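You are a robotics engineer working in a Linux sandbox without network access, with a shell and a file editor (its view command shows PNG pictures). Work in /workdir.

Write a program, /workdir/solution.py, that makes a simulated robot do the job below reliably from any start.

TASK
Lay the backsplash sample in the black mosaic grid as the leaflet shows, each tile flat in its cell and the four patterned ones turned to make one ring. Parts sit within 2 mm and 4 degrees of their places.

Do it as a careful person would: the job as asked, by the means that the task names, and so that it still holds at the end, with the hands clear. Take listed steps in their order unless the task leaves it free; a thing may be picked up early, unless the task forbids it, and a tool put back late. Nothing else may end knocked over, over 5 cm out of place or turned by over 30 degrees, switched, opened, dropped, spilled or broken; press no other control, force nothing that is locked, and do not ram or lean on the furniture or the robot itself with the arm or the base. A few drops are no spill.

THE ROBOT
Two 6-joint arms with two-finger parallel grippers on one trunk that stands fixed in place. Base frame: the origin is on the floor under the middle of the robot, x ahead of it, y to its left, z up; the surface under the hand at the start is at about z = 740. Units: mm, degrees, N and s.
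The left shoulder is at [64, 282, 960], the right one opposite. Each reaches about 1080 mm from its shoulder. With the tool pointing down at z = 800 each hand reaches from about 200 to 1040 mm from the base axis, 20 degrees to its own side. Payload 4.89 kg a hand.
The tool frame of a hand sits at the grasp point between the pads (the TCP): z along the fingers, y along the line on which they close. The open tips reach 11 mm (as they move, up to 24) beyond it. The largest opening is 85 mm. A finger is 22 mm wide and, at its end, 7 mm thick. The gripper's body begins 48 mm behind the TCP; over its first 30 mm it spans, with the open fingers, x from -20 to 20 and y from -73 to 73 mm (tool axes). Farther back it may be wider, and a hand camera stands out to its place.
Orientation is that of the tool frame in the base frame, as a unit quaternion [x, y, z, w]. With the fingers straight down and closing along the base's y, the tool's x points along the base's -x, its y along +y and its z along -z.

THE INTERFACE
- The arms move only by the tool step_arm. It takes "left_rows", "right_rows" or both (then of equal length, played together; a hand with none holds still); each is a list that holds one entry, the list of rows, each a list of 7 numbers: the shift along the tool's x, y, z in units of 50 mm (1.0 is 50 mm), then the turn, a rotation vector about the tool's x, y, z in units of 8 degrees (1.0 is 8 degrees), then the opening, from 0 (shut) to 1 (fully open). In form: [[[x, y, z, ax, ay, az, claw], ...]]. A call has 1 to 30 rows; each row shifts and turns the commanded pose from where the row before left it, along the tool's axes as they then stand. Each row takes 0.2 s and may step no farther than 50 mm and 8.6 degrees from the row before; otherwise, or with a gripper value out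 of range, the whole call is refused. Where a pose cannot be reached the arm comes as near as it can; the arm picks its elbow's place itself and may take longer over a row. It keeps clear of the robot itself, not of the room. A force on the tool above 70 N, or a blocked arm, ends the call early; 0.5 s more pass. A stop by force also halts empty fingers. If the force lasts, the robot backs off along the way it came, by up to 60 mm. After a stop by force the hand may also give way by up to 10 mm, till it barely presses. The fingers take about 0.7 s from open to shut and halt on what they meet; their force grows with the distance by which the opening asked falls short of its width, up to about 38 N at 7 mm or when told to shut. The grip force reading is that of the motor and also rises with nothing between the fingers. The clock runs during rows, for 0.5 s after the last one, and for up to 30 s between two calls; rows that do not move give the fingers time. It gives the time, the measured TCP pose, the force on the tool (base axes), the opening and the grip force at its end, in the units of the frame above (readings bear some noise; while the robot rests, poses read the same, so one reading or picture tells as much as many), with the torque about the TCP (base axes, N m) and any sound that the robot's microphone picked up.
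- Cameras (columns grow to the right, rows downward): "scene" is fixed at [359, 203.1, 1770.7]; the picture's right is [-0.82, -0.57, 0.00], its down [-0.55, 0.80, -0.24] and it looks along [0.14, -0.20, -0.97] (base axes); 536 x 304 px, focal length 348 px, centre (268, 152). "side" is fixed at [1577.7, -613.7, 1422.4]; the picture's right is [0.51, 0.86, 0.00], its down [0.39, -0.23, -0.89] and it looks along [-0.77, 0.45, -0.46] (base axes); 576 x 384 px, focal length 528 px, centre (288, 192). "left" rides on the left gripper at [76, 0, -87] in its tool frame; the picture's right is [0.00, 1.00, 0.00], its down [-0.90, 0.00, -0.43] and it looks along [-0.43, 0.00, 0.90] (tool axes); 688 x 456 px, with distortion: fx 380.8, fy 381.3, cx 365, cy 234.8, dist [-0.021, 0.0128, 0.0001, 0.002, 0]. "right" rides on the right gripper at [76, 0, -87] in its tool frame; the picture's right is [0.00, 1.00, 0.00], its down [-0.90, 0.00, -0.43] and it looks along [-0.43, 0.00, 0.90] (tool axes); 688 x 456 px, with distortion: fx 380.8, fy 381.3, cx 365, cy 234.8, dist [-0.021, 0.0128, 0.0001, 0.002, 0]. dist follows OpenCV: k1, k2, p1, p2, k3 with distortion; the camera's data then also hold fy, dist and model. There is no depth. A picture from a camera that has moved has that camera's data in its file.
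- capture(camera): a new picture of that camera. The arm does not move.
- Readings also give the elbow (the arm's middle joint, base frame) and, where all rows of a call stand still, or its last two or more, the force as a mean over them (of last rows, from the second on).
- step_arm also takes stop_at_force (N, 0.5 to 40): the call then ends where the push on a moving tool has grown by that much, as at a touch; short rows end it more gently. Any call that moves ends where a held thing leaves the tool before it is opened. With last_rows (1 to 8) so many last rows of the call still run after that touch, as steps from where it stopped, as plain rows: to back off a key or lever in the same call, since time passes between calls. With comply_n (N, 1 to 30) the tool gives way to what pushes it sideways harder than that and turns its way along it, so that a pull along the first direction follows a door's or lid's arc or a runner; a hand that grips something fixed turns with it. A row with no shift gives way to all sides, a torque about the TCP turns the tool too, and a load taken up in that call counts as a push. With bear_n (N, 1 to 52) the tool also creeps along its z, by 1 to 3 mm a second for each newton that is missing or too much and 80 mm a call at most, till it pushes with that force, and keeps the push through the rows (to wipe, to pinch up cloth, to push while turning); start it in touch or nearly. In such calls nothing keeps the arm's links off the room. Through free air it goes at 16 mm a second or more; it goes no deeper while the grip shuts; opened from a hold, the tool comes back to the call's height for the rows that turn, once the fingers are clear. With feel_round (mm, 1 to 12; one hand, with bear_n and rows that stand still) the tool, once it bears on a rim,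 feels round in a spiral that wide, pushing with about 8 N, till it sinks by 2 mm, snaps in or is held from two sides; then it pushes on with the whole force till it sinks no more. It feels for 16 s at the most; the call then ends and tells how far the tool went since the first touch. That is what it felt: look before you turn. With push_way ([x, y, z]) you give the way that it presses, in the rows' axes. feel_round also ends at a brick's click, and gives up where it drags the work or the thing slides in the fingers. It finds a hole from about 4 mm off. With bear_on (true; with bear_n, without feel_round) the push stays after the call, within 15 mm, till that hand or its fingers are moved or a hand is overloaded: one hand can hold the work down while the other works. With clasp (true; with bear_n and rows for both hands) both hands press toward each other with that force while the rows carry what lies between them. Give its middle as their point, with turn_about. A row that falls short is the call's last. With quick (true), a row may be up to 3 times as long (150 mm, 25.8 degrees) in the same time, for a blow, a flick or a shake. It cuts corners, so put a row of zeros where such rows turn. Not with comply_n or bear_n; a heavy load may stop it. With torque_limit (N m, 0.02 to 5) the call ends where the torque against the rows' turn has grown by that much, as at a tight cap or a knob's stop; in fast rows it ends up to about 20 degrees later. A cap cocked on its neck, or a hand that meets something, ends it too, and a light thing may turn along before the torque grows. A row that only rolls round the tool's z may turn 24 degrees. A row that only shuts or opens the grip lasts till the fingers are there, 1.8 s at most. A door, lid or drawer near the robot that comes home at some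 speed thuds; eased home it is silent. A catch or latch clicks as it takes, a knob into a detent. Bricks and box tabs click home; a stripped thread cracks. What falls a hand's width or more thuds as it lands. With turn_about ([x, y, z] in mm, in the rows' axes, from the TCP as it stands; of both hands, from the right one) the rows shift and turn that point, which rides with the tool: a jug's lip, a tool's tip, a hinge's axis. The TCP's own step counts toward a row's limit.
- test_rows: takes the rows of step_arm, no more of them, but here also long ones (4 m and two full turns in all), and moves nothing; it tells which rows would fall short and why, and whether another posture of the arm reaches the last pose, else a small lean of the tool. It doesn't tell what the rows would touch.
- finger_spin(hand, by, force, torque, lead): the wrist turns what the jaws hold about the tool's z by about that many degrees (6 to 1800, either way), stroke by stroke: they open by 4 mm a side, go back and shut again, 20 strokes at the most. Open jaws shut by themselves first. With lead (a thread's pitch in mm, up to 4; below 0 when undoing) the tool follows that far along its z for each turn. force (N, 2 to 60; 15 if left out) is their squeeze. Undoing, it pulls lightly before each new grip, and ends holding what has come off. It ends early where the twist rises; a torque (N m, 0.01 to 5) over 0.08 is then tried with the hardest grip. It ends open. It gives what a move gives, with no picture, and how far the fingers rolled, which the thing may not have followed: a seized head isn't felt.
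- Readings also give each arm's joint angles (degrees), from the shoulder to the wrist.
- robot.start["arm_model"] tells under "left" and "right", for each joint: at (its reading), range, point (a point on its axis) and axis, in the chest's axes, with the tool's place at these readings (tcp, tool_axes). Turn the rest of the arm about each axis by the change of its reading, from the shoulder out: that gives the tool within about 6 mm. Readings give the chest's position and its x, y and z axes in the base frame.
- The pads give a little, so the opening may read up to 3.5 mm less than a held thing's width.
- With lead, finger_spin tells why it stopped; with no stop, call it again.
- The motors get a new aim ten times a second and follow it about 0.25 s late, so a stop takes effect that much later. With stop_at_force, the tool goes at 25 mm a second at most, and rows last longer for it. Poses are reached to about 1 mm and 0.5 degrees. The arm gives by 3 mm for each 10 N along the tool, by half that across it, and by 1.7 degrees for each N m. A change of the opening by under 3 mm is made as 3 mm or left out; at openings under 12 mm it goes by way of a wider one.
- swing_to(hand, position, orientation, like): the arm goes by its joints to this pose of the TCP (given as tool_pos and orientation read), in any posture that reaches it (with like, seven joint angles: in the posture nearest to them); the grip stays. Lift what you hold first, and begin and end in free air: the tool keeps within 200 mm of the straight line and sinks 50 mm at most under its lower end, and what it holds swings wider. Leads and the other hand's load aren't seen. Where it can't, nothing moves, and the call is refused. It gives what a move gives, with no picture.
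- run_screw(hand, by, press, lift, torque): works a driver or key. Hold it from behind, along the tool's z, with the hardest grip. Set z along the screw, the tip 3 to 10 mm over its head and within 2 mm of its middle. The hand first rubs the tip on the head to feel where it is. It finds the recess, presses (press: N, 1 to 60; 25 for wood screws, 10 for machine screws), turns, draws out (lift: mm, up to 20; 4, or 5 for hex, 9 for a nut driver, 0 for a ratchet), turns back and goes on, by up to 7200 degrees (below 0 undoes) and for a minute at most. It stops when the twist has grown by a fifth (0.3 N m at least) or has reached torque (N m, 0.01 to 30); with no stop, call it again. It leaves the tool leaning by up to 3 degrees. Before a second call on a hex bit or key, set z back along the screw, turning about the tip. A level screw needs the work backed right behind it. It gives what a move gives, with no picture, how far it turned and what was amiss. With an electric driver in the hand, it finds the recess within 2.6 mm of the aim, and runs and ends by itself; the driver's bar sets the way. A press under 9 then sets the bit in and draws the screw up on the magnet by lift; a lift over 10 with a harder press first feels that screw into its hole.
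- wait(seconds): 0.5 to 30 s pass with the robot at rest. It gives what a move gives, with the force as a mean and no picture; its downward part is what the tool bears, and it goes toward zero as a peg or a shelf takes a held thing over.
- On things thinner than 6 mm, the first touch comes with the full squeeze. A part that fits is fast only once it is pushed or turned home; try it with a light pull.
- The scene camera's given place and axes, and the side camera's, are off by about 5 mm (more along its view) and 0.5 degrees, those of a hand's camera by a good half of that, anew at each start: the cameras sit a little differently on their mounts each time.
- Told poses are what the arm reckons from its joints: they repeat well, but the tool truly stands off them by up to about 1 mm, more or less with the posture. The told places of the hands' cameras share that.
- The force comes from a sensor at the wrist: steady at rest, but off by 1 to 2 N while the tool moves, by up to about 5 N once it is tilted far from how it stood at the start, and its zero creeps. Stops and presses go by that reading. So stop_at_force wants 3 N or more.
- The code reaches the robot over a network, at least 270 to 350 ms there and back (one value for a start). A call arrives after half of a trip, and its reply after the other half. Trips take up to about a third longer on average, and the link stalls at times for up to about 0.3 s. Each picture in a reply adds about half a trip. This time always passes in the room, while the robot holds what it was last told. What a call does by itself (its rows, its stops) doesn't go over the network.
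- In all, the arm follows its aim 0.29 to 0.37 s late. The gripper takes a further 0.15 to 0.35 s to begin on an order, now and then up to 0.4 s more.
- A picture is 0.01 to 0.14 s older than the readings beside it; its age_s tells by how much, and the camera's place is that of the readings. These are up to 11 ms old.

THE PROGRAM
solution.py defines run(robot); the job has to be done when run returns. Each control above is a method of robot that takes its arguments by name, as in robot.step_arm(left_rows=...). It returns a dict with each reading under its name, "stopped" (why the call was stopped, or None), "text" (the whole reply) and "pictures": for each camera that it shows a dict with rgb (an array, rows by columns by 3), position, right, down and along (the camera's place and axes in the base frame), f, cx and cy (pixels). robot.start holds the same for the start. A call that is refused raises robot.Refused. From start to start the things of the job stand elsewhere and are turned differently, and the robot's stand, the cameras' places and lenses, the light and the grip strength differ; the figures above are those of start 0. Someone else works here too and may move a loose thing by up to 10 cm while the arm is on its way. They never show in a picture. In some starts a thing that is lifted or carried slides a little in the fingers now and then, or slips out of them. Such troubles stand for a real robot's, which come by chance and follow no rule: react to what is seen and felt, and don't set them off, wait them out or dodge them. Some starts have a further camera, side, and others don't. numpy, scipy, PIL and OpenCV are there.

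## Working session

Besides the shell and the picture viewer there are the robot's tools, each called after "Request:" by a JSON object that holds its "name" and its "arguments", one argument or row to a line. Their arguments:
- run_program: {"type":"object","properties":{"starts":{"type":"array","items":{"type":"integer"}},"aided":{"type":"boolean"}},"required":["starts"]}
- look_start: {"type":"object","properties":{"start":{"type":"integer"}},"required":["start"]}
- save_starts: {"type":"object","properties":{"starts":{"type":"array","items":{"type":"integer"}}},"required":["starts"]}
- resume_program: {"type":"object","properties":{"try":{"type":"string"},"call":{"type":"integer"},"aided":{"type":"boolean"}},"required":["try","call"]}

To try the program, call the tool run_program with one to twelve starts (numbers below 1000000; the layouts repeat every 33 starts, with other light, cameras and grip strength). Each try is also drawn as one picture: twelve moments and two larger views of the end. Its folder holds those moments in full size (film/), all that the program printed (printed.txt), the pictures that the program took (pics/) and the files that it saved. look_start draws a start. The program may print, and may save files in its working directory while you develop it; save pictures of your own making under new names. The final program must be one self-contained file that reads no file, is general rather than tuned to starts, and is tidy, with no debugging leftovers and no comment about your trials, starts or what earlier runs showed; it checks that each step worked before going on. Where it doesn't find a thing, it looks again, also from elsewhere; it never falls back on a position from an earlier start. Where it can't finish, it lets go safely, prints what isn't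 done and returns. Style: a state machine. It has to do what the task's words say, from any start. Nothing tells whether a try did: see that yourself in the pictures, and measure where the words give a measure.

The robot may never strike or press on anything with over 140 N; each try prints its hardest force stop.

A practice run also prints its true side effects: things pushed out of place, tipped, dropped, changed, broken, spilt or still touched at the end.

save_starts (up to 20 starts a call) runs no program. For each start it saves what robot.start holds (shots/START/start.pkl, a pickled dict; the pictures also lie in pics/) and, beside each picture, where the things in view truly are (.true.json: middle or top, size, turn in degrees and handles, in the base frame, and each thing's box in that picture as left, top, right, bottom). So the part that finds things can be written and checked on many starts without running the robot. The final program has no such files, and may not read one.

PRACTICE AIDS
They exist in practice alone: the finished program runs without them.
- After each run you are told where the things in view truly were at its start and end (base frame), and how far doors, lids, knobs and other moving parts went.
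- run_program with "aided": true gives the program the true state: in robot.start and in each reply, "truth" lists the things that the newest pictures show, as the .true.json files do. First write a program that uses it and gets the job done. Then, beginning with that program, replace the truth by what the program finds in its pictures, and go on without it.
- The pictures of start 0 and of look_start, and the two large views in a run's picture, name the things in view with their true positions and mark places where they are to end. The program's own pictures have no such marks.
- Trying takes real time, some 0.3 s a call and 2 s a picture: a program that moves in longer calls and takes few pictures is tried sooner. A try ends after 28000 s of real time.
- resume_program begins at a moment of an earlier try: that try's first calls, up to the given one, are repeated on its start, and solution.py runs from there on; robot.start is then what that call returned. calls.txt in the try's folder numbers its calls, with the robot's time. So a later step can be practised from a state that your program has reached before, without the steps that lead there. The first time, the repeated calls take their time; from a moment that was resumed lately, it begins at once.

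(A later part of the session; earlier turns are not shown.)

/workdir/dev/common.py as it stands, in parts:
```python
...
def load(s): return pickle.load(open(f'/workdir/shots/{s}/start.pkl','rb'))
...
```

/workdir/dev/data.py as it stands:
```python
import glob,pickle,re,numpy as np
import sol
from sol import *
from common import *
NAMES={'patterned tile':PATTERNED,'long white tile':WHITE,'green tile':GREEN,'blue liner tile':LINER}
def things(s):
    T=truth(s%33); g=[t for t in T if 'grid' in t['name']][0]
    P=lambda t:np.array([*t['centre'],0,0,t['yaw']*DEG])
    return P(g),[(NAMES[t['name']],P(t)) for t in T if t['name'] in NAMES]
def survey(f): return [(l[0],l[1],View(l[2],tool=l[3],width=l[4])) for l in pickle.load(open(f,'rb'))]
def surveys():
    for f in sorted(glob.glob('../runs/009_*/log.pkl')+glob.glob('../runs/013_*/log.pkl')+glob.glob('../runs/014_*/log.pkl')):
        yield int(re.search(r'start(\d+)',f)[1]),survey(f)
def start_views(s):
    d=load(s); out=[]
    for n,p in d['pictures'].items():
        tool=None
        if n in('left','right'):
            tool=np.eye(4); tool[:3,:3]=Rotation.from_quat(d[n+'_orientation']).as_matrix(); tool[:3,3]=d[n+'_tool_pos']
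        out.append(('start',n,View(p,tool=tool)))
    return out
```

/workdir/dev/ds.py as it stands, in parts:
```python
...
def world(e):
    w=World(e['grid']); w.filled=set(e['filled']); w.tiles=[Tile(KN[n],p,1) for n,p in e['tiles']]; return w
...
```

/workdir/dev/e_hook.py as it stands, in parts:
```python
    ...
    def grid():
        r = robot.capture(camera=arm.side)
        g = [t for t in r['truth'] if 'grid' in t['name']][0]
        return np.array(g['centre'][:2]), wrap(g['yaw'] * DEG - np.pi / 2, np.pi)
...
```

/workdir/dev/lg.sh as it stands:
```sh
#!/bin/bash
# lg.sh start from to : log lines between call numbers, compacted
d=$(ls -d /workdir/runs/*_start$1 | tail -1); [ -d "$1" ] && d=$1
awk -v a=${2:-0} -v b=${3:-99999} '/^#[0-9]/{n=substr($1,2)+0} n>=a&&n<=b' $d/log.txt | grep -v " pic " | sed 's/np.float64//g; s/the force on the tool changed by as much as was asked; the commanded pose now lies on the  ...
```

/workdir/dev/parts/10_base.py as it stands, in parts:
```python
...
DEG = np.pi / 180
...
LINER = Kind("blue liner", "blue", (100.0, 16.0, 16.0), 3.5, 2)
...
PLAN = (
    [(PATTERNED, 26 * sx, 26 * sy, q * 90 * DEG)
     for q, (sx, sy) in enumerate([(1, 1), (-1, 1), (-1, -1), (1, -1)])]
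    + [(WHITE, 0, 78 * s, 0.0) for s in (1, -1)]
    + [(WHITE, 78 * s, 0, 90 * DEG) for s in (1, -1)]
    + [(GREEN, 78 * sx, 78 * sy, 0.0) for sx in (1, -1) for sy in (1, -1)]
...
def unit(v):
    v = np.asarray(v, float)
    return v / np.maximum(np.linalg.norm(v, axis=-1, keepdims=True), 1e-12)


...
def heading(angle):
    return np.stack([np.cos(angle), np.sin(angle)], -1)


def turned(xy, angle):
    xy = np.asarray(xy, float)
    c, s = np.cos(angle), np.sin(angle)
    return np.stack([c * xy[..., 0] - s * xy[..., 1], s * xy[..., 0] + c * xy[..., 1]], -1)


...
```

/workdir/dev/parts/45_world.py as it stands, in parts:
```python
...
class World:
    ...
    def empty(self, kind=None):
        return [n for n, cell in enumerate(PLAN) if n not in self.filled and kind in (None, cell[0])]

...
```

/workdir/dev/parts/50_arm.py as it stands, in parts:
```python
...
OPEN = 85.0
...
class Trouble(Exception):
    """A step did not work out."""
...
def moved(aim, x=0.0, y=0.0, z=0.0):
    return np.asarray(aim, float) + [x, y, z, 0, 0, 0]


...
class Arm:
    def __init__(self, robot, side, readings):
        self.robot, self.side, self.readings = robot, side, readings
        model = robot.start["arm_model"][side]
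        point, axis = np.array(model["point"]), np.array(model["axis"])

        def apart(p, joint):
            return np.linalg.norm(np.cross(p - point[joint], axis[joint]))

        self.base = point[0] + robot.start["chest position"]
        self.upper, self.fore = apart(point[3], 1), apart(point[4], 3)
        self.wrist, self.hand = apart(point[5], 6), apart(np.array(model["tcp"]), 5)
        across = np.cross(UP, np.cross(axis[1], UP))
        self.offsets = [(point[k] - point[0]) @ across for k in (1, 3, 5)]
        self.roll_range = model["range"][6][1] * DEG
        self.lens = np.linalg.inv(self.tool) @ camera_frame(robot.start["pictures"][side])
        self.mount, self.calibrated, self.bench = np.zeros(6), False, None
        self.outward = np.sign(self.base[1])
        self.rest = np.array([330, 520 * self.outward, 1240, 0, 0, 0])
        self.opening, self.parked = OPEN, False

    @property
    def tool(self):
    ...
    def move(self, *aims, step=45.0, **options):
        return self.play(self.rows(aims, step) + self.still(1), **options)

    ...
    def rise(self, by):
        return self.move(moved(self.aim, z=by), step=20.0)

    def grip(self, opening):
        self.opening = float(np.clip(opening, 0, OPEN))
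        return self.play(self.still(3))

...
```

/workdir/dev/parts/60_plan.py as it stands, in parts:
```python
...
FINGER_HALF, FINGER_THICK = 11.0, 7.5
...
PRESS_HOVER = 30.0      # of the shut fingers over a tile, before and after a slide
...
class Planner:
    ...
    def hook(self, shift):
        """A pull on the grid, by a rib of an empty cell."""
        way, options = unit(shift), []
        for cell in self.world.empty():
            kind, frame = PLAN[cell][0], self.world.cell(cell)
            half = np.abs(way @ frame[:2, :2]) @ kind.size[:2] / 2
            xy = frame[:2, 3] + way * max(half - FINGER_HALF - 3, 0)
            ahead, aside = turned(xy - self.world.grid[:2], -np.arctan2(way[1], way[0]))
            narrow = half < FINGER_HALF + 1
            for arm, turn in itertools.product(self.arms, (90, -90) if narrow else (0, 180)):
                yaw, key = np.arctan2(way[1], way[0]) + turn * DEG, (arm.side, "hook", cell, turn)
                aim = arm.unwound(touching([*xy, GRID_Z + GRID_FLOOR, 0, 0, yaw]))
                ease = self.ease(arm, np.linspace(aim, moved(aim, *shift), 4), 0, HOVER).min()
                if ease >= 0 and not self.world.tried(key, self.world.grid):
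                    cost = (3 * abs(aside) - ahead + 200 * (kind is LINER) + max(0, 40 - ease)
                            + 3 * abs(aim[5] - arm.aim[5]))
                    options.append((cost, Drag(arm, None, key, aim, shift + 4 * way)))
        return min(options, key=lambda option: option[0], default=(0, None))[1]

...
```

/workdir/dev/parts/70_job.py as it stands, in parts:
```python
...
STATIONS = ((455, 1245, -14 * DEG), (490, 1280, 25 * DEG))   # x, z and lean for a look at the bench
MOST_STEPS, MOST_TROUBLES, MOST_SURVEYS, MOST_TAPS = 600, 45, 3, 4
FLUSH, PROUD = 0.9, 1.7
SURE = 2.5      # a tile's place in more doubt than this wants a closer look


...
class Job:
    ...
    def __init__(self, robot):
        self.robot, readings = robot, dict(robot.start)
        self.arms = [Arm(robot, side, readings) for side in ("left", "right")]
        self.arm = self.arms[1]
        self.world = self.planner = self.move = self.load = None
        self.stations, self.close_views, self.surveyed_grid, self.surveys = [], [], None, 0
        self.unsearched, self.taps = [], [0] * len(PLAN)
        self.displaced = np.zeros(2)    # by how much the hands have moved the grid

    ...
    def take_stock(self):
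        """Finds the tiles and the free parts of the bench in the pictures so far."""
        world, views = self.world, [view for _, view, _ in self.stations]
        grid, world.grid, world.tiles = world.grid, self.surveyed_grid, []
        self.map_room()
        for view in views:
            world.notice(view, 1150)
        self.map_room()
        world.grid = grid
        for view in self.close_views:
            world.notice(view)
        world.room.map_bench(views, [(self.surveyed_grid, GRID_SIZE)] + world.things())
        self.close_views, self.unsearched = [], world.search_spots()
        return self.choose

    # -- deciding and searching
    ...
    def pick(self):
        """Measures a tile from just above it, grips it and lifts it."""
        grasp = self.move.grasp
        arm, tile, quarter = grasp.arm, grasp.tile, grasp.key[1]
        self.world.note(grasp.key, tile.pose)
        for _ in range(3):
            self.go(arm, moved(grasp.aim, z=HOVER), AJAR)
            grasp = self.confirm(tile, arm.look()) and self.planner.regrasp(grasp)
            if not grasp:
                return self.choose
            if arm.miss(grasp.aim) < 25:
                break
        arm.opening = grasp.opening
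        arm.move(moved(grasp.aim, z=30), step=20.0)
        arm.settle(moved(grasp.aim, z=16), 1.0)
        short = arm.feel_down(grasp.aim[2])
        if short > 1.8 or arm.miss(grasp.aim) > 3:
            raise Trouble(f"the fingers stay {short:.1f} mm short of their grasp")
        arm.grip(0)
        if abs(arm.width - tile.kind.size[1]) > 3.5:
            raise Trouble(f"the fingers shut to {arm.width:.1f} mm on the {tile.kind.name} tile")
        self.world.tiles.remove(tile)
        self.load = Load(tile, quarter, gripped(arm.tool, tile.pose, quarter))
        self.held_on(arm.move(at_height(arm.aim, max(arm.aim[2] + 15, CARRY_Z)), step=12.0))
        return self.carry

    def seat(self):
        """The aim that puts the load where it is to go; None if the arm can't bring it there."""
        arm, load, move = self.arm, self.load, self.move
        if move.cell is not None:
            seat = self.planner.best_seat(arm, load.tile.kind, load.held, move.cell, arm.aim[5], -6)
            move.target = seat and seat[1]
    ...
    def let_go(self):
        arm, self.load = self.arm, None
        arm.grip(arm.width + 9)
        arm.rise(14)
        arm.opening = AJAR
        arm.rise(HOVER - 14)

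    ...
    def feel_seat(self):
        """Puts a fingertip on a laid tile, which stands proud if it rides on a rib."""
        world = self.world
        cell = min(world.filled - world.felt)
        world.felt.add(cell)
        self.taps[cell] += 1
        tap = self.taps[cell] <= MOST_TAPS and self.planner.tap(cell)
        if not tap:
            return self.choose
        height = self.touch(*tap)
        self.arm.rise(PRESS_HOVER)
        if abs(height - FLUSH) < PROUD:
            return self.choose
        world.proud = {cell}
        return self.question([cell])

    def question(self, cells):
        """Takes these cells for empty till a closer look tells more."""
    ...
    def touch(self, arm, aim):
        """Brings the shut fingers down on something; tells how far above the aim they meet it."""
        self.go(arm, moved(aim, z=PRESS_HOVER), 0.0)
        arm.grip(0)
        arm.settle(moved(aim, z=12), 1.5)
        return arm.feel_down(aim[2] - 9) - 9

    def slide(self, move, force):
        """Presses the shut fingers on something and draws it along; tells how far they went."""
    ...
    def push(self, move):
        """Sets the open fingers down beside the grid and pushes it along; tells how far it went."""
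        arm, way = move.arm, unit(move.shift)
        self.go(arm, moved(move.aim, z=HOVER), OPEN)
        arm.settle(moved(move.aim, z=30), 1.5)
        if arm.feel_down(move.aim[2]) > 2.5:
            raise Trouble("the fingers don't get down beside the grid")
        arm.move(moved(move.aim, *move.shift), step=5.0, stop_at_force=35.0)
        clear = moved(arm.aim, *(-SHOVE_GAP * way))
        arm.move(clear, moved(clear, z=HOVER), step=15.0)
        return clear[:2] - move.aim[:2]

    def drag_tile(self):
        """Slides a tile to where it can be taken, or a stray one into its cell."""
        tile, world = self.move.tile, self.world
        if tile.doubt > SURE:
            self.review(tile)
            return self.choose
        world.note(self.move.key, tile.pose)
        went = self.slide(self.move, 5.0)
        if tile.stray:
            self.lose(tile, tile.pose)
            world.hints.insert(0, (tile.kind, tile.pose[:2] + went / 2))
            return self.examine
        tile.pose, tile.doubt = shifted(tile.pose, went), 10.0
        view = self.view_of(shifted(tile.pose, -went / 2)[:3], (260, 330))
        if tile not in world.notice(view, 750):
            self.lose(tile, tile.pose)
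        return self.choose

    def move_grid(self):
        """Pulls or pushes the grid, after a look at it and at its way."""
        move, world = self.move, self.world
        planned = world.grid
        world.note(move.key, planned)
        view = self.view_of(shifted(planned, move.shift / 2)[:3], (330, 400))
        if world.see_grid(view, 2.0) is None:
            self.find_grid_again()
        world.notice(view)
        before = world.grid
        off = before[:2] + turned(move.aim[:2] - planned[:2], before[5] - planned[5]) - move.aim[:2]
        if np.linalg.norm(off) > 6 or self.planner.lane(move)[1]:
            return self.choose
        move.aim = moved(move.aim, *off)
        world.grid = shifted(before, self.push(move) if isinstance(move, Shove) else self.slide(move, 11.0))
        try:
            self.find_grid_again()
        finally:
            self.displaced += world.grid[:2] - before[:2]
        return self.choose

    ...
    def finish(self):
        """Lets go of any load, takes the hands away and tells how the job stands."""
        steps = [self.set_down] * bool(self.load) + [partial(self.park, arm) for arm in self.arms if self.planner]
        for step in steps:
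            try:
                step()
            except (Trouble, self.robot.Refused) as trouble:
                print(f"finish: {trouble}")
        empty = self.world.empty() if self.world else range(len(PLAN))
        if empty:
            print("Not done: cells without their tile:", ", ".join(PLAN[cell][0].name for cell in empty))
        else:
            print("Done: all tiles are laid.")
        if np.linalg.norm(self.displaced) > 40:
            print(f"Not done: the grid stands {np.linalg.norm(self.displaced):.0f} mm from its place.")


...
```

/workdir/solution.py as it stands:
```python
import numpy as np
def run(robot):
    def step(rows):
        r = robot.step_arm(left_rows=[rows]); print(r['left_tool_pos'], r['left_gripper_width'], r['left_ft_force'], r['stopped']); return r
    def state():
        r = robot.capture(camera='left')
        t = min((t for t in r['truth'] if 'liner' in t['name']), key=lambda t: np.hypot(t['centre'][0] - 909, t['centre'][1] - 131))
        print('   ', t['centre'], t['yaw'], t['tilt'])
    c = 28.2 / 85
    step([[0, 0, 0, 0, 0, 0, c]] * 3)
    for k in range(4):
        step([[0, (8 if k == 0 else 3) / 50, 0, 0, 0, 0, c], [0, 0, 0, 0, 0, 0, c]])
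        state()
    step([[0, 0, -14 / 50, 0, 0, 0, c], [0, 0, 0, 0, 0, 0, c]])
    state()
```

View /workdir/dev/o.png

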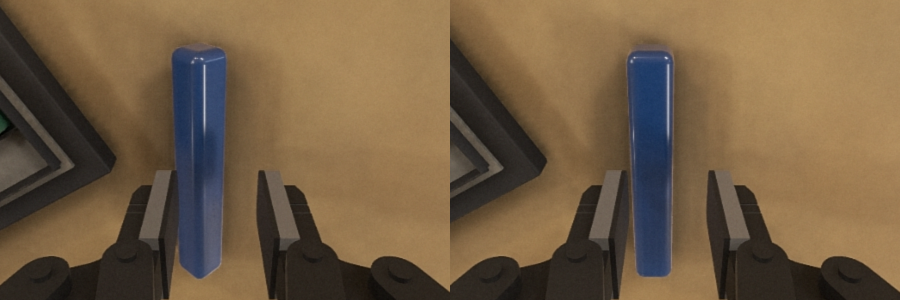

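```bash
cd /workdir/dev
python3 - <<'E'
import re
def sub(f,a,b):
    s=open(f).read(); assert s.count(a)==1,(f,a,s.count(a)); open(f,'w').write(s.replace(a,b))
P='parts/60_plan.py'; J='parts/70_job.py'; W='parts/45_world.py'; A='parts/50_arm.py'
sub(P,'''        """A pull on the grid, by a rib of an empty cell."""
        way, options = unit(shift), []
        for cell in self.world.empty():
            kind, frame = PLAN[cell][0], self.world.cell(cell)
            half = np.abs(way @ frame[:2, :2]) @ kind.size[:2] / 2
            xy = frame[:2, 3] + way * max(half - FINGER_HALF - 3, 0)
            ahead, aside = turned(xy - self.world.grid[:2], -np.arctan2(way[1], way[0]))
            narrow = half < FINGER_HALF + 1
            for arm, turn in itertools.product(self.arms, (90, -90) if narrow else (0, 180)):
''','''        """A pull on the grid by a rib of an empty cell, with a finger's broad back if the cell has room for it."""
        way, options = unit(shift), []
        for cell in self.world.empty():
            kind, frame = PLAN[cell][0], self.world.cell(cell)
            half, across = np.abs([way, turned(way, 90 * DEG)] @ frame[:2, :2]) @ kind.size[:2] / 2
            lead, turns = (FINGER_THICK, (90, -90)) if across > FINGER_HALF + 1 else (FINGER_HALF, (0, 180))
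            xy = frame[:2, 3] + way * max(half - lead - 3, 0)
            ahead, aside = turned(xy - self.world.grid[:2], -np.arctan2(way[1], way[0]))
            for arm, turn in itertools.product(self.arms, turns):
''')
sub(J,"self.slide(move, 11.0))","self.slide(move, HOOK_FORCE))")
sub(J,"self.slide(self.move, 5.0)","self.slide(self.move, DRAG_FORCE)")
sub(J,'''FLUSH, PROUD = 0.9, 1.7
SURE = 2.5      # a tile's place in more doubt than this wants a closer look
''','''DRAG_FORCE, HOOK_FORCE = 5.0, 18.0      # with which the fingers bear on a tile, and in a cell of the grid
PROUD = 1.7     # a laid tile that feels this much too high is not in its seat
SURE = 2.5      # a tile's place in more doubt than this wants a closer look
''')
sub(A,'''        self.opening, self.parked = OPEN, False
''','''        self.opening, self.parked = OPEN, False
        self.early = 0.9    # how far above its reckoned height a touch is felt
''')
sub(J,'''        self.taps[cell] += 1
        tap = self.taps[cell] <= MOST_TAPS and self.planner.tap(cell)
        if not tap:
            return self.choose
        height = self.touch(*tap)
        self.arm.rise(PRESS_HOVER)
        if abs(height - FLUSH) < PROUD:
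            return self.choose
        world.proud = {cell}
        return self.question([cell])
''','''        tap = self.planner.tap(cell)
        if tap is None:
            return self.choose
        arm, aim = tap
        height = self.touch(arm, aim) - arm.early
        arm.rise(PRESS_HOVER)
        if abs(height) < PROUD:
            arm.early += height / 2
            return self.choose
        self.misfits[cell] += 1
        if self.misfits[cell] == MOST_MISFITS:
            return self.choose
        world.proud = {cell}
        return self.question([cell])
''')
sub(J,"MOST_SURVEYS, MOST_TAPS = 600, 45, 3, 4","MOST_SURVEYS, MOST_MISFITS = 600, 45, 3, 6")
sub(J,'''        self.unsearched, self.taps = [], [0] * len(PLAN)
''','''        self.unsearched = []
        self.misfits = [0] * len(PLAN)  # how often each cell's tile has stood proud
''')
sub(J,"if self.misfits[cell] == MOST_MISFITS:","if self.misfits[cell] >= MOST_MISFITS:")
sub(J,'''        empty = self.world.empty() if self.world else range(len(PLAN))
        if empty:
            print("Not done: cells without their tile:", ", ".join(PLAN[cell][0].name for cell in empty))
''','''        laid = self.world.filled if self.world else set()
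        amiss = [kind.name for cell, (kind, *_) in enumerate(PLAN) if cell not in laid or self.misfits[cell] >= MOST_MISFITS]
        if amiss:
            print("Not done: tiles that don't lie flat in their cells:", ", ".join(amiss))
''')
sub(J,'''        if abs(arm.width - tile.kind.size[1]) > 3.5:
            raise Trouble(f"the fingers shut to {arm.width:.1f} mm on the {tile.kind.name} tile")
''','''        if not -2.5 < arm.width - tile.kind.size[1] < 4.5 or arm.aim[2] > grasp.aim[2] + short + 3:
            raise Trouble(f"the fingers get no hold on the {tile.kind.name} tile")
''')
sub(J,'''step=12.0))
        return self.carry

    def seat''','''step=12.0))
        return self.put_back if self.on_edge() else self.carry

    def on_edge(self):
        """Whether the load is a liner that has been taken by two of its rounded edges."""
        return self.load.tile.kind is LINER and self.arm.width > LINER.size[1] + 2

    def seat''')
sub(J,'''        arm, self.load = self.arm, None
        arm.grip(arm.width + 9)
        arm.rise(14)
''','''        """Opens the fingers and draws them up; a liner that would stay on its edge is tipped over first."""
        arm, on_edge, self.load = self.arm, self.on_edge(), None
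        arm.grip(arm.width + 9)
        if on_edge:
            arm.move(moved(arm.aim, *(11 * heading(arm.aim[5] + 90 * DEG))), step=12.0)
        arm.rise(14)
''')
E
grep -n "def turned" -A5 parts/10_base.py
python3 - <<'E'
import pickle,numpy as np,glob
for d in sorted(glob.glob('/workdir/runs/01[4-8]_start*/calls.pkl')):
    s,c=pickle.load(open(d,'rb'))
    tr=[r['truth'] for n,k,r in c if 'truth' in r and n=='capture']
    t=[(x['name'][:4],x['tilt']) for x in tr[-1] if x['tilt']>2]
    if t: print(d,t)
E
```

```text
83:def turned(xy, angle):
84-    xy = np.asarray(xy, float)
85-    c, s = np.cos(angle), np.sin(angle)
86-    return np.stack([c * xy[..., 0] - s * xy[..., 1], s * xy[..., 0] + c * xy[..., 1]], -1)
87-
88-
/workdir/runs/015_start6/calls.pkl [('blue', 3)]
/workdir/runs/016_start6/calls.pkl [('blue', 90)]
/workdir/runs/017_start71/calls.pkl [('blue', 64)]
/workdir/runs/018_start109/calls.pkl [('blue', 45)]
/workdir/runs/018_start93/calls.pkl [('blue', 90)]
```

```bash
cd /workdir/dev; python3 - <<'E'
import pickle,numpy as np,glob
for d in ['016_start6','018_start93','017_start71']:
    s,c=pickle.load(open(f'/workdir/runs/{d}/calls.pkl','rb'))
    last=None
    for i,(n,k,r) in enumerate(c):
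        if n=='capture' and 'truth' in r:
            t=[(x['centre'],x['tilt']) for x in r['truth'] if x['tilt']>60 and 'liner' in x['name']]
            if t: print(d,i+1,t); break
E
./lg.sh /workdir/runs/016_start6 0 9999 200 2>/dev/null| grep -E "FAULT|DRAG" | tail -12 | cut -c1-170;  ./lg.sh /workdir/runs/018_start93 0 9999 200 2>/dev/null| grep -E "FAULT|DRAG|liner" | tail -12 | cut -c1-170; echo; grep -h "DRAG_TILE Drag ('blue" ../runs/01[4-8]*/log.txt | grep False | cut -c1-220
```

```text
016_start6 594 [([856.0, -130.0, 773.0], 90)]
018_start93 463 [([630.0, 72.0, 765.0], 63)]
017_start71 447 [([785.0, 98.0, 765.0], 64)]
  FAULT drop at [801.4 7.4 812.0 0.0 0.1 -13.6]
  FAULT drop at [797.8 -138.2 810.8 0.2 -0.1 0.3]
  FAULT miss by [6.9 -0.8] 0
#389 t=767 DRAG_TILE Drag ('long white' [867.1 -41.9 763.0 -6.6 -0.2 90.5] True) ('right' 0 0 0) [867.1 -41.9 791.8 25.1] shift [-13.5 0.5]
  FAULT miss by [-4.0 7.6] 0
#444 t=857 DRAG_TILE Drag ('green' [861.0 -115.9 763.1 4.5 4.3 0.9] True) ('right' 0 0 0) [861.0 -115.9 791.9 20.8] shift [-1.1 -9.3]
#477 t=915 DRAG_TILE Drag ('green' [893.1 -445.5 745.0 61.4] False) ('right' 15 0 0) [900.3 -432.3 773.7 0.0 -0.0 43.2] shift [-15.0 26.0]
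  FAULT miss by [0.6 -3.1] 0
  FAULT drop at [861.4 -152.0 811.2 0.2 -0.1 103.0]
  FAULT drop at [879.2 -122.7 811.4 -0.0 -0.3 -74.7]
  FAULT drop at [793.1 -268.4 810.7 0.0 -0.1 28.7]
  FAULT miss by [-3.9 6.2] -3
#418 t=743 PICK blue liner [248.0 -182.6 748.0 78.5] ('left' 2 0) open 28.0 cost 0 -> cell 13
#443 t=789 PICK blue liner [293.3 43.8 748.0 80.7] ('right' 0 0) open 28.0 cost 0 -> cell 12
  FAULT miss by [-0.6 7.2] 0
#463 t=827 EXAMINE [('blue liner' [631.0 74.0])]
#477 t=851 EXAMINE [('blue liner' [630.0 73.0])]
#483 t=858 PICK blue liner STRAY [629.5 71.2 765.3 -21.7 -3.5 -0.4] ('right' 2 -22) open 28.0 cost 13 -> cell 12
#508 t=904 DRAG_TILE Drag ('blue liner' [929.6 54.8 748.0 94.4] False) ('right' 0 -7 26) [933.0 53.4 780.4 22.8 12.5 118.6] shift [-38.3 32.1]
#519 t=924 PICK blue liner [895.6 85.8 748.0 95.5] ('left' 2 -12) open 28.0 cost 22 -> cell 15
  FAULT miss by [-4.2 2.2] 0
#549 t=983 DRAG_TILE Drag ('blue liner' [997.1 34.8 748.0 89.7] False) ('right' 0 -7 42) [997.1 34.5 782.1 37.8 18.3 70.9] shift [-112.8 41.0]
#552 t=990 DRAG_TILE Drag ('blue liner' [995.5 35.0 748.0 89.1] False) ('right' 0 -7 42) [995.5 34.7 782.1 37.8 18.4 70.9] shift [-112.8 41.0]
#565 t=1024 PICK blue liner [880.9 75.4 748.0 87.5] ('left' 0 0) open 28.0 cost 11 -> cell 14

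#380 t=691 cpu=95 DRAG_TILE Drag ('blue liner', [943.8, -33.0, 748.0, 0.0, 0.0, 169.7], False) ('left', 0, -7, 26) [944.6, -25.9, 782.1, 23.1, -11.9, -27.1] shift [-68.9, -12.2] margin 6.0
#386 t=702 cpu=99 DRAG_TILE Drag ('blue liner', [945.5, -33.9, 748.0, 0.0, 0.0, 173.4], False) ('left', 0, -7, 26) [945.8, -26.8, 782.1, 23.1, -11.9, -27.1] shift [-65.8, -23.9] margin 6.0
#422 t=777 cpu=103 DRAG_TILE Drag ('blue liner', [1000.0, -127.5, 748.0, 0.0, 0.0, 75.0], False) ('right', 0, -7, 26) [1006.3, -129.5, 782.1, 24.8, 7.7, 17.3] shift [-88.6, -15.6] margin 6.0
#425 t=782 cpu=104 DRAG_TILE Drag ('blue liner', [999.9, -126.0, 748.0, 0.0, 0.0, 75.5], False) ('right', 0, -7, 26) [1006.2, -127.9, 782.1, 24.8, 7.8, 17.4] shift [-88.6, -15.6] margin 6.0
#453 t=819 cpu=94 DRAG_TILE Drag ('blue liner', [1031.6, -216.0, 748.0, 0.0, 0.0, 58.3], False) ('right', 0, -7, 26) [1033.5, -220.5, 780.4, 25.4, 5.3, 101.9] shift [-100.0, 0.0] margin 6.0
#456 t=826 cpu=96 DRAG_TILE Drag ('blue liner', [1033.7, -215.5, 748.0, 0.0, 0.0, 58.6], False) ('right', 0, -7, 34) [1036.4, -216.9, 782.7, 33.3, 7.0, 56.9] shift [-98.5, -17.4] margin 6.0
#396 t=756 cpu=84 DRAG_TILE Drag ('blue liner', [956.2, 124.0, 748.0, 0.0, 0.0, 101.8], False) ('left', 0, -7, 15) [967.3, 124.0, 781.7, 14.2, -4.7, -18.3] shift [-47.0, 17.1] margin 6.0
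#364 t=671 cpu=74 DRAG_TILE Drag ('blue liner', [1078.2, -221.8, 748.0, 0.0, 0.0, 14.2], False) ('right', -41, -7, 26) [1036.1, -239.4, 780.4, 25.5, 5.0, 101.0] shift [-150.0, 0.0] margin 6.0
#367 t=678 cpu=76 DRAG_TILE Drag ('blue liner', [1078.1, -221.5, 748.0, 0.0, 0.0, 14.5], False) ('right', -41, -7, 26) [1036.1, -239.3, 780.4, 25.5, 5.0, 101.0] shift [-150.0, 0.0] margin 6.0
#421 t=821 cpu=89 DRAG_TILE Drag ('blue liner', [888.0, -14.8, 748.0, 0.0, 0.0, 91.9], False) ('left', 0, -7, 15) [898.9, -16.6, 781.7, 13.3, -7.0, -27.7] shift [-23.0, -19.3] margin 6.0
#322 t=559 cpu=72 DRAG_TILE Drag ('blue liner', [926.1, -12.5, 748.0, 0.0, 0.0, 8.4], False) ('left', 0, 0, 26) [925.7, -12.3, 782.1, 23.3, -11.6, -26.5] shift [-70.0, 0.0] margin 6.0
#413 t=708 cpu=88 DRAG_TILE Drag ('blue liner', [1096.8, -244.9, 748.0, 0.0, 0.0, 166.0], False) ('right', 41, -7, 34) [1055.6, -225.9, 782.7, 33.5, 5.7, 54.6] shift [-160.0, 0.0] margin 6.0
#416 t=714 cpu=89 DRAG_TILE Drag ('blue liner', [1096.3, -242.3, 748.0, 0.0, 0.0, 165.6], False) ('right', 41, -7, 34) [1055.1, -223.0, 782.7, 33.5, 5.7, 54.7] shift [-160.0, 0.0] margin 6.0
#471 t=848 cpu=72 DRAG_TILE Drag ('blue liner', [955.8, 32.1, 748.0, 0.0, 0.0, 155.6], False) ('left', 0, 0, 26) [955.3, 32.3, 782.1, 23.9, -10.3, -23.4] shift [-69.3, 40.0] margin 6.0
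#474 t=855 cpu=74 DRAG_TILE Drag ('blue liner', [958.3, 30.9, 748.0, 0.0, 0.0, 155.7], False) ('left', 0, 7, 26) [955.1, 21.4, 782.8, 23.9, -10.3, -68.4] shift [-68.9, 57.9] margin 6.0
#512 t=931 cpu=76 DRAG_TILE Drag ('blue liner', [987.2, -37.5, 748.0, 0.0, 0.0, 162.6], False) ('right', 0, -7, 34) [985.7, -29.2, 782.7, 31.4, 13.0, 67.4] shift [-108.3, -19.1] margin 6.0
#525 t=961 cpu=77 DRAG_TILE Drag ('blue liner', [977.5, -59.4, 748.0, 0.0, 0.0, 176.5], False) ('right', 0, -7, 26) [977.5, -52.6, 782.1, 24.2, 9.5, 21.5] shift [-84.6, -30.8] margin 6.0
#508 t=904 cpu=74 DRAG_TILE Drag ('blue liner', [929.6, 54.8, 748.0, 0.0, 0.0, 94.4], False) ('right', 0, -7, 26) [933.0, 53.4, 780.4, 22.8, 12.5, 118.6] shift [-38.3, 32.1] margin 6.0
#549 t=983 cpu=76 DRAG_TILE Drag ('blue liner', [997.1, 34.8, 748.0, 0.0, 0.0, 89.7], False) ('right', 0, -7, 42) [997.1, 34.5, 782.1, 37.8, 18.3, 70.9] shift [-112.8, 41.0] margin 6.0
#552 t=990 cpu=77 DRAG_TILE Drag ('blue liner', [995.5, 35.0, 748.0, 0.0, 0.0, 89.1], False) ('right', 0, -7, 42) [995.5, 34.7, 782.1, 37.8, 18.4, 70.9] shift [-112.8, 41.0] margin 6.0
```

```bash
cd /workdir/dev; python3 - <<'E'
import pickle,glob,sys,numpy as np
for d in sorted(glob.glob('/workdir/runs/01[3-8]_start*')):
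    try: start,calls=pickle.load(open(d+'/calls.pkl','rb'))
    except Exception as e: continue
    prev=None
    for i,(n,k,r) in enumerate(calls):
        if n=='step_arm':
            side='left' if 'left_rows' in k else 'right'
            rows=k[side+'_rows'][0]
            if k.get('stop_at_force',0)>20:
                p=np.array(r[side+'_tool_pos']); q=np.array(prev[side+'_tool_pos'])
                print(d[-12:],i+1,side[0],len(rows),'from',q,'d',np.round(p-q,1),'F',r[side+'_ft_force'],(r['stopped'] or '')[:65])
            prev=r
E
```

```text
s/015_start3 403 r 9 from [603.6 -39.2 755.6] d [19.8  1.1 -0.4] F [-0.5, -0.1, 1.1] stopped in row 8 (right hand): the force on the tool changed by a
s/015_start3 415 r 6 from [620.2 -38.6 755.8] d [17.4  2.4 -0.7] F [-15.6, -0.3, 3.7] 
s/015_start4 399 l 20 from [586.9  -3.6 755.5] d [86.8 -9.6  0.6] F [-13.1, 0.4, 3.8] 
s/015_start6 442 l 27 from [584.  -45.5 755.1] d [22.8  0.5  0.3] F [-4.0, 1.8, 1.6] stopped in row 9 (left hand): the force on the tool changed by as
s/015_start6 454 l 24 from [598.9 -45.4 755.5] d [ 8.   0.2 -0.6] F [-4.2, 1.7, 1.6] stopped in row 6 (left hand): the force on the tool changed by as
s/016_start6 627 r 18 from [ 783.8 -179.3  755.1] d [-0.6 78.5  0.7] F [-0.9, -13.6, 3.5] 
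s/016_start6 722 l 17 from [778.7 165.5 755.6] d [  1.8 -72.9   0.7] F [-1.0, 14.0, 2.2] 
s/016_start6 740 l 19 from [625.7 -40.7 754.9] d [85.4  1.2  0.3] F [-15.3, 0.2, 3.8] 
s/016_start9 457 r 18 from [ 778.9 -173.2  755.6] d [ 2.9 78.9  0.7] F [0.7, -10.1, 1.7] 
s/016_start9 556 l 17 from [786.4 172.  755.2] d [ -0.4 -72.2   1.3] F [-1.4, 16.8, 2.6] 
s/016_start9 574 l 22 from [627.1 -26.8 755.3] d [98.7 -1.6  1.1] F [-14.8, 1.3, 3.5] 
/017_start80 446 r 14 from [595.   -5.2 755.9] d [23.9 -0.5 -1.8] F [1.0, 0.0, -0.1] stopped in row 9 (right hand): the force on the tool changed by a
/017_start80 467 r 9 from [617.3  -6.  755.7] d [32.8 -0.7 -0.4] F [-16.9, -1.4, 6.0] 
/017_start81 474 r 9 from [ 774.5 -159.3  755.7] d [ 0.3 32.2 -0.3] F [-0.6, -14.2, 3.7] 
/017_start81 580 l 8 from [769.7 139.  754.9] d [  1.6 -30.3   0.6] F [-1.4, 10.8, 1.3] 
/017_start81 598 l 22 from [616.6 -24.4 755.9] d [99.4  1.2  0.1] F [-11.1, 0.7, 1.3] 
/017_start84 440 r 21 from [586.4 -40.3 755.6] d [91.3 -0.5  0.5] F [-15.0, 0.1, 4.3] 
018_start109 809 l 19 from [601.8 -16.5 755.2] d [85.4 -1.   0.1] F [-16.6, 0.4, 5.5] 
018_start111 620 l 15 from [591.1 -27.6 755.4] d [63.9 -0.5  0.4] F [-15.6, -0.3, 2.7] 
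/018_start89 588 l 16 from [598.1 -24.9 755.1] d [ 9.2 -0.9 -0.9] F [0.2, -0.5, 0.5] stopped in row 5 (left hand): the force on the tool changed by as
/018_start89 633 l 15 from [604.2 -25.2 754.9] d [50.8 -2.7 -0.2] F [0.4, -0.4, 0.6] stopped in row 14 (left hand): the force on the tool changed by a
/018_start91 598 l 17 from [595.8 -25.5 755.9] d [72.6  1.5  0.1] F [-14.8, -0.3, 4.3] 
/018_start92 626 l 22 from [599.3 -24.2 755.3] d [97.8 -1.1  0. ] F [-14.9, 0.6, 2.1] 
```

```bash
cd /workdir/dev; python3 - <<'E'
def sub(f,a,b):
    s=open(f).read(); assert s.count(a)==1,(f,a,s.count(a)); open(f,'w').write(s.replace(a,b))
J='parts/70_job.py'
sub(J,'''        arm.move(moved(move.aim, *move.shift), step=5.0, stop_at_force=35.0)
''','''        for _ in range(3):
            if not arm.move(moved(move.aim, *move.shift), step=5.0, stop_at_force=35.0):
                break
''')
E
cat mk.sh; cat t_plan.py | head -50
```

```text
#!/bin/bash
# dev build: solution.py = program + logging wrapper; $1 = python dict of faults
cd /workdir/dev; ./build.sh; cat sol.py wrap.py > soldev.py; [ -n "$1" ] && echo "FAULTS.update($1)" >> soldev.py; python3 -c "import soldev" && cp soldev.py ../solution.py
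from data import *
import time,sys
class R: pass
def simulate(s,w,verbose=False):
    r=R(); r.start=load(s%33); rd=dict(r.start); arms=[Arm(r,x,rd) for x in ('left','right')]; P=Planner(w,arms)
    def setaim(a,aim):
        F=tool_frame(aim); rd[a.side+'_tool_pos']=F[:3,3]; rd[a.side+'_orientation']=Rotation.from_matrix(F[:3,:3]).as_quat()
    def park(a): return a.rest
    for a in arms: setaim(a,park(a)); a.parked=True
    out=[];t0=time.time(); tmax=0; home=w.grid.copy()
    def go(a,aim,width,load=None):
        for b in arms:
            if b is not a and not b.parked: go(b,park(b),AJAR); b.parked=True
        way=next(P.route(a,aim,width,load),None); a.parked=False
        if way is None: out.append('NOROUTE')
        elif load and max(x[2] for x in way)>aim[2]+30: out.append(f'high{max(x[2] for x in way):.0f}')
        setaim(a,aim)
    for it in range(60):
        t=time.time()
        if w.empty(): kind=PLAN[w.empty()[0]][0]; m=P.next_move(kind)
        else:
            m=P.way_back((home-w.grid)[:2])
            if m is None: out.append(f'end{(w.grid-home)[:2].round()}'); break
        tmax=max(tmax,time.time()-t)
        if P.margin!=MARGINS[0]: out.append(f'[m{P.margin:.0f}]')
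        if m is None: out.append(f'STUCK {kind.name} {[t.pose[:2].round().tolist() for t in w.loose(kind)]} cells {[len(P.servers([c])) for c in w.empty()]}'); break
        if isinstance(m,Shove):
            go(m.arm,moved(m.aim,z=HOVER),OPEN); setaim(m.arm,moved(m.aim,*m.shift,HOVER)); d=m.shift-SHOVE_GAP*unit(m.shift); w.grid=shifted(w.grid,d); out.append(f'SHOVE{m.key[0][0]}{d.round()}')
        elif isinstance(m,Drag):
            go(m.arm,moved(m.aim,z=35),0); setaim(m.arm,moved(m.aim,*m.shift,35))
            if m.tile: m.tile.pose=shifted(m.tile.pose,m.shift); out.append(f'drag({m.tile.kind.name[0]},{m.key[0][0]}{np.array(m.key[1:]).astype(int)},{np.linalg.norm(m.shift):.0f})')
            else: d=m.shift-4*unit(m.shift); w.grid=shifted(w.grid,d); out.append(f'HOOK{m.key[2]}{d.round()}')
        else:
            g=m.grasp; go(g.arm,moved(g.aim,z=HOVER),AJAR); load_=(g.tile.kind,g.held); setaim(g.arm,moved(g.aim,z=47))
            aim=aim_of(m.target@np.linalg.inv(g.held)); go(g.arm,at_height(aim,g.aim[2]+47),48,load_)
            if m.cell is None: out.append(f'move({g.tile.kind.name[0]},{g.arm.side[0]})'); g.tile.pose=pose_of(m.target)
            else: w.tiles.remove(g.tile); w.filled.add(m.cell); out.append(g.arm.side[0]+(f'{g.key[2]}' if g.key[2] else ''))
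    print(s,len(w.filled),f'{time.time()-t0:.0f}s max {tmax:.1f}',' '.join(out),flush=True)
def cached(f):
    s=int(re.search(r'w(\d+)',f)[1]); old=pickle.load(open(f,'rb')); g,T=things(s)
    w=World(old.grid); w.room=old.room
    for t in old.tiles: t.kind=[k for k in KINDS if k==t.kind][0]
    extra=[Tile(t.kind,t.pose,1) for t in old.tiles if not any(k is t.kind and np.linalg.norm(t.pose[:2]-q[:2])<20 for k,q in T)]
    w.tiles=[Tile(k,q,1) for k,q in T]+extra[:16-len(T)]
    return s,w
def plain(f):
    s=int(re.search(r'v(\d+)',f)[1]); d=pickle.load(open(f,'rb')); w=World(d['grid']); w.room=Room.__new__(Room); w.room.__dict__.update(d['room'])
    w.tiles=[Tile([k for k in KINDS if k.name==n][0],p,1) for n,p,_ in d['tiles']]
    return s,w
if __name__=='__main__':
```

```bash
cd /workdir/dev; ./mk.sh; cp soldev.py soldev023.py; sed -n 50,60p t_plan.py; ls cache | tr '\n' ' '; timeout 550 python3 t_plan.py 2>&1 | cut -c1-260
```

```text
if __name__=='__main__':
  for f in sorted(glob.glob('cache/[vw]*.pkl')):
    if len(sys.argv)>1 and re.search(r'(\d+)',f)[1] not in sys.argv: continue
    simulate(*(cached if 'cache/w' in f else plain)(f))
d_015_start2.pkl d_015_start21.pkl d_015_start28.pkl d_015_start3.pkl d_015_start30.pkl d_015_start4.pkl d_015_start6.pkl d_015_start8.pkl d_016_start21.pkl d_016_start6.pkl d_016_start9.pkl d_017_start71.pkl d_017_start73.pkl d_017_start77.pkl d_017_start79.pkl d_017_start80.pkl d_017_start81.pkl d_017_start82.pkl d_017_start84.pkl d_017_start85.pkl d_017_start86.pkl n_015_start2.pkl n_015_start28.pkl n_015_start3.pkl n_015_start30.pkl n_015_start4.pkl n_015_start8.pkl n_016_start21.pkl n_016_start6.pkl n_016_start9.pkl st33.pkl st35.pkl st40.pkl st41.pkl st44.pkl st46.pkl st49.pkl st50.pkl st53.pkl st54.pkl st60.pkl st61.pkl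 t13.pkl v3.pkl v30.pkl v4.pkl v6.pkl w33.pkl w35.pkl w40.pkl w41.pkl w44.pkl w46.pkl w49.pkl w50.pkl w53.pkl w54.pkl w60.pkl w61.pkl Traceback (most recent call last):
  File "/workdir/dev/t_plan.py", line 53, in <module>
    simulate(*(cached if 'cache/w' in f else plain)(f))
    ~~~~~~~~^^^^^^^^^^^^^^^^^^^^^^^^^^^^^^^^^^^^^^^^^^^
  File "/workdir/dev/t_plan.py", line 20, in simulate
    if w.empty(): kind=PLAN[w.empty()[0]][0]; m=P.next_move(kind)
                                                ~~~~~~~~~~~^^^^^^
  File "/workdir/dev/sol.py", line 1735, in next_move
    move = next(filter(None, mends), None) or self.move_for(kind)
                                              ~~~~~~~~~~~~~^^^^^^
  File "/workdir/dev/sol.py", line 1744, in move_for
    move = self.bring_grid(urgent=not cells)
  File "/workdir/dev/sol.py", line 1709, in bring_grid
    for shift in self.better_places()[:12]:
                 ~~~~~~~~~~~~~~~~~~^^
  File "/workdir/dev/sol.py", line 1700, in better_places
    for distance in np.arange(10, self.free_run(way) + 1, 5)]
                                  ~~~~~~~~~~~~~^^^^^
  File "/workdir/dev/sol.py", line 1655, in free_run
    amiss = (~room.firm[room.index(foot)]).sum(1) + (room.top[room.index(rim)] > 0).sum(1)
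              ^^^^^^^^^
AttributeError: 'Room' object has no attribute 'firm'
```

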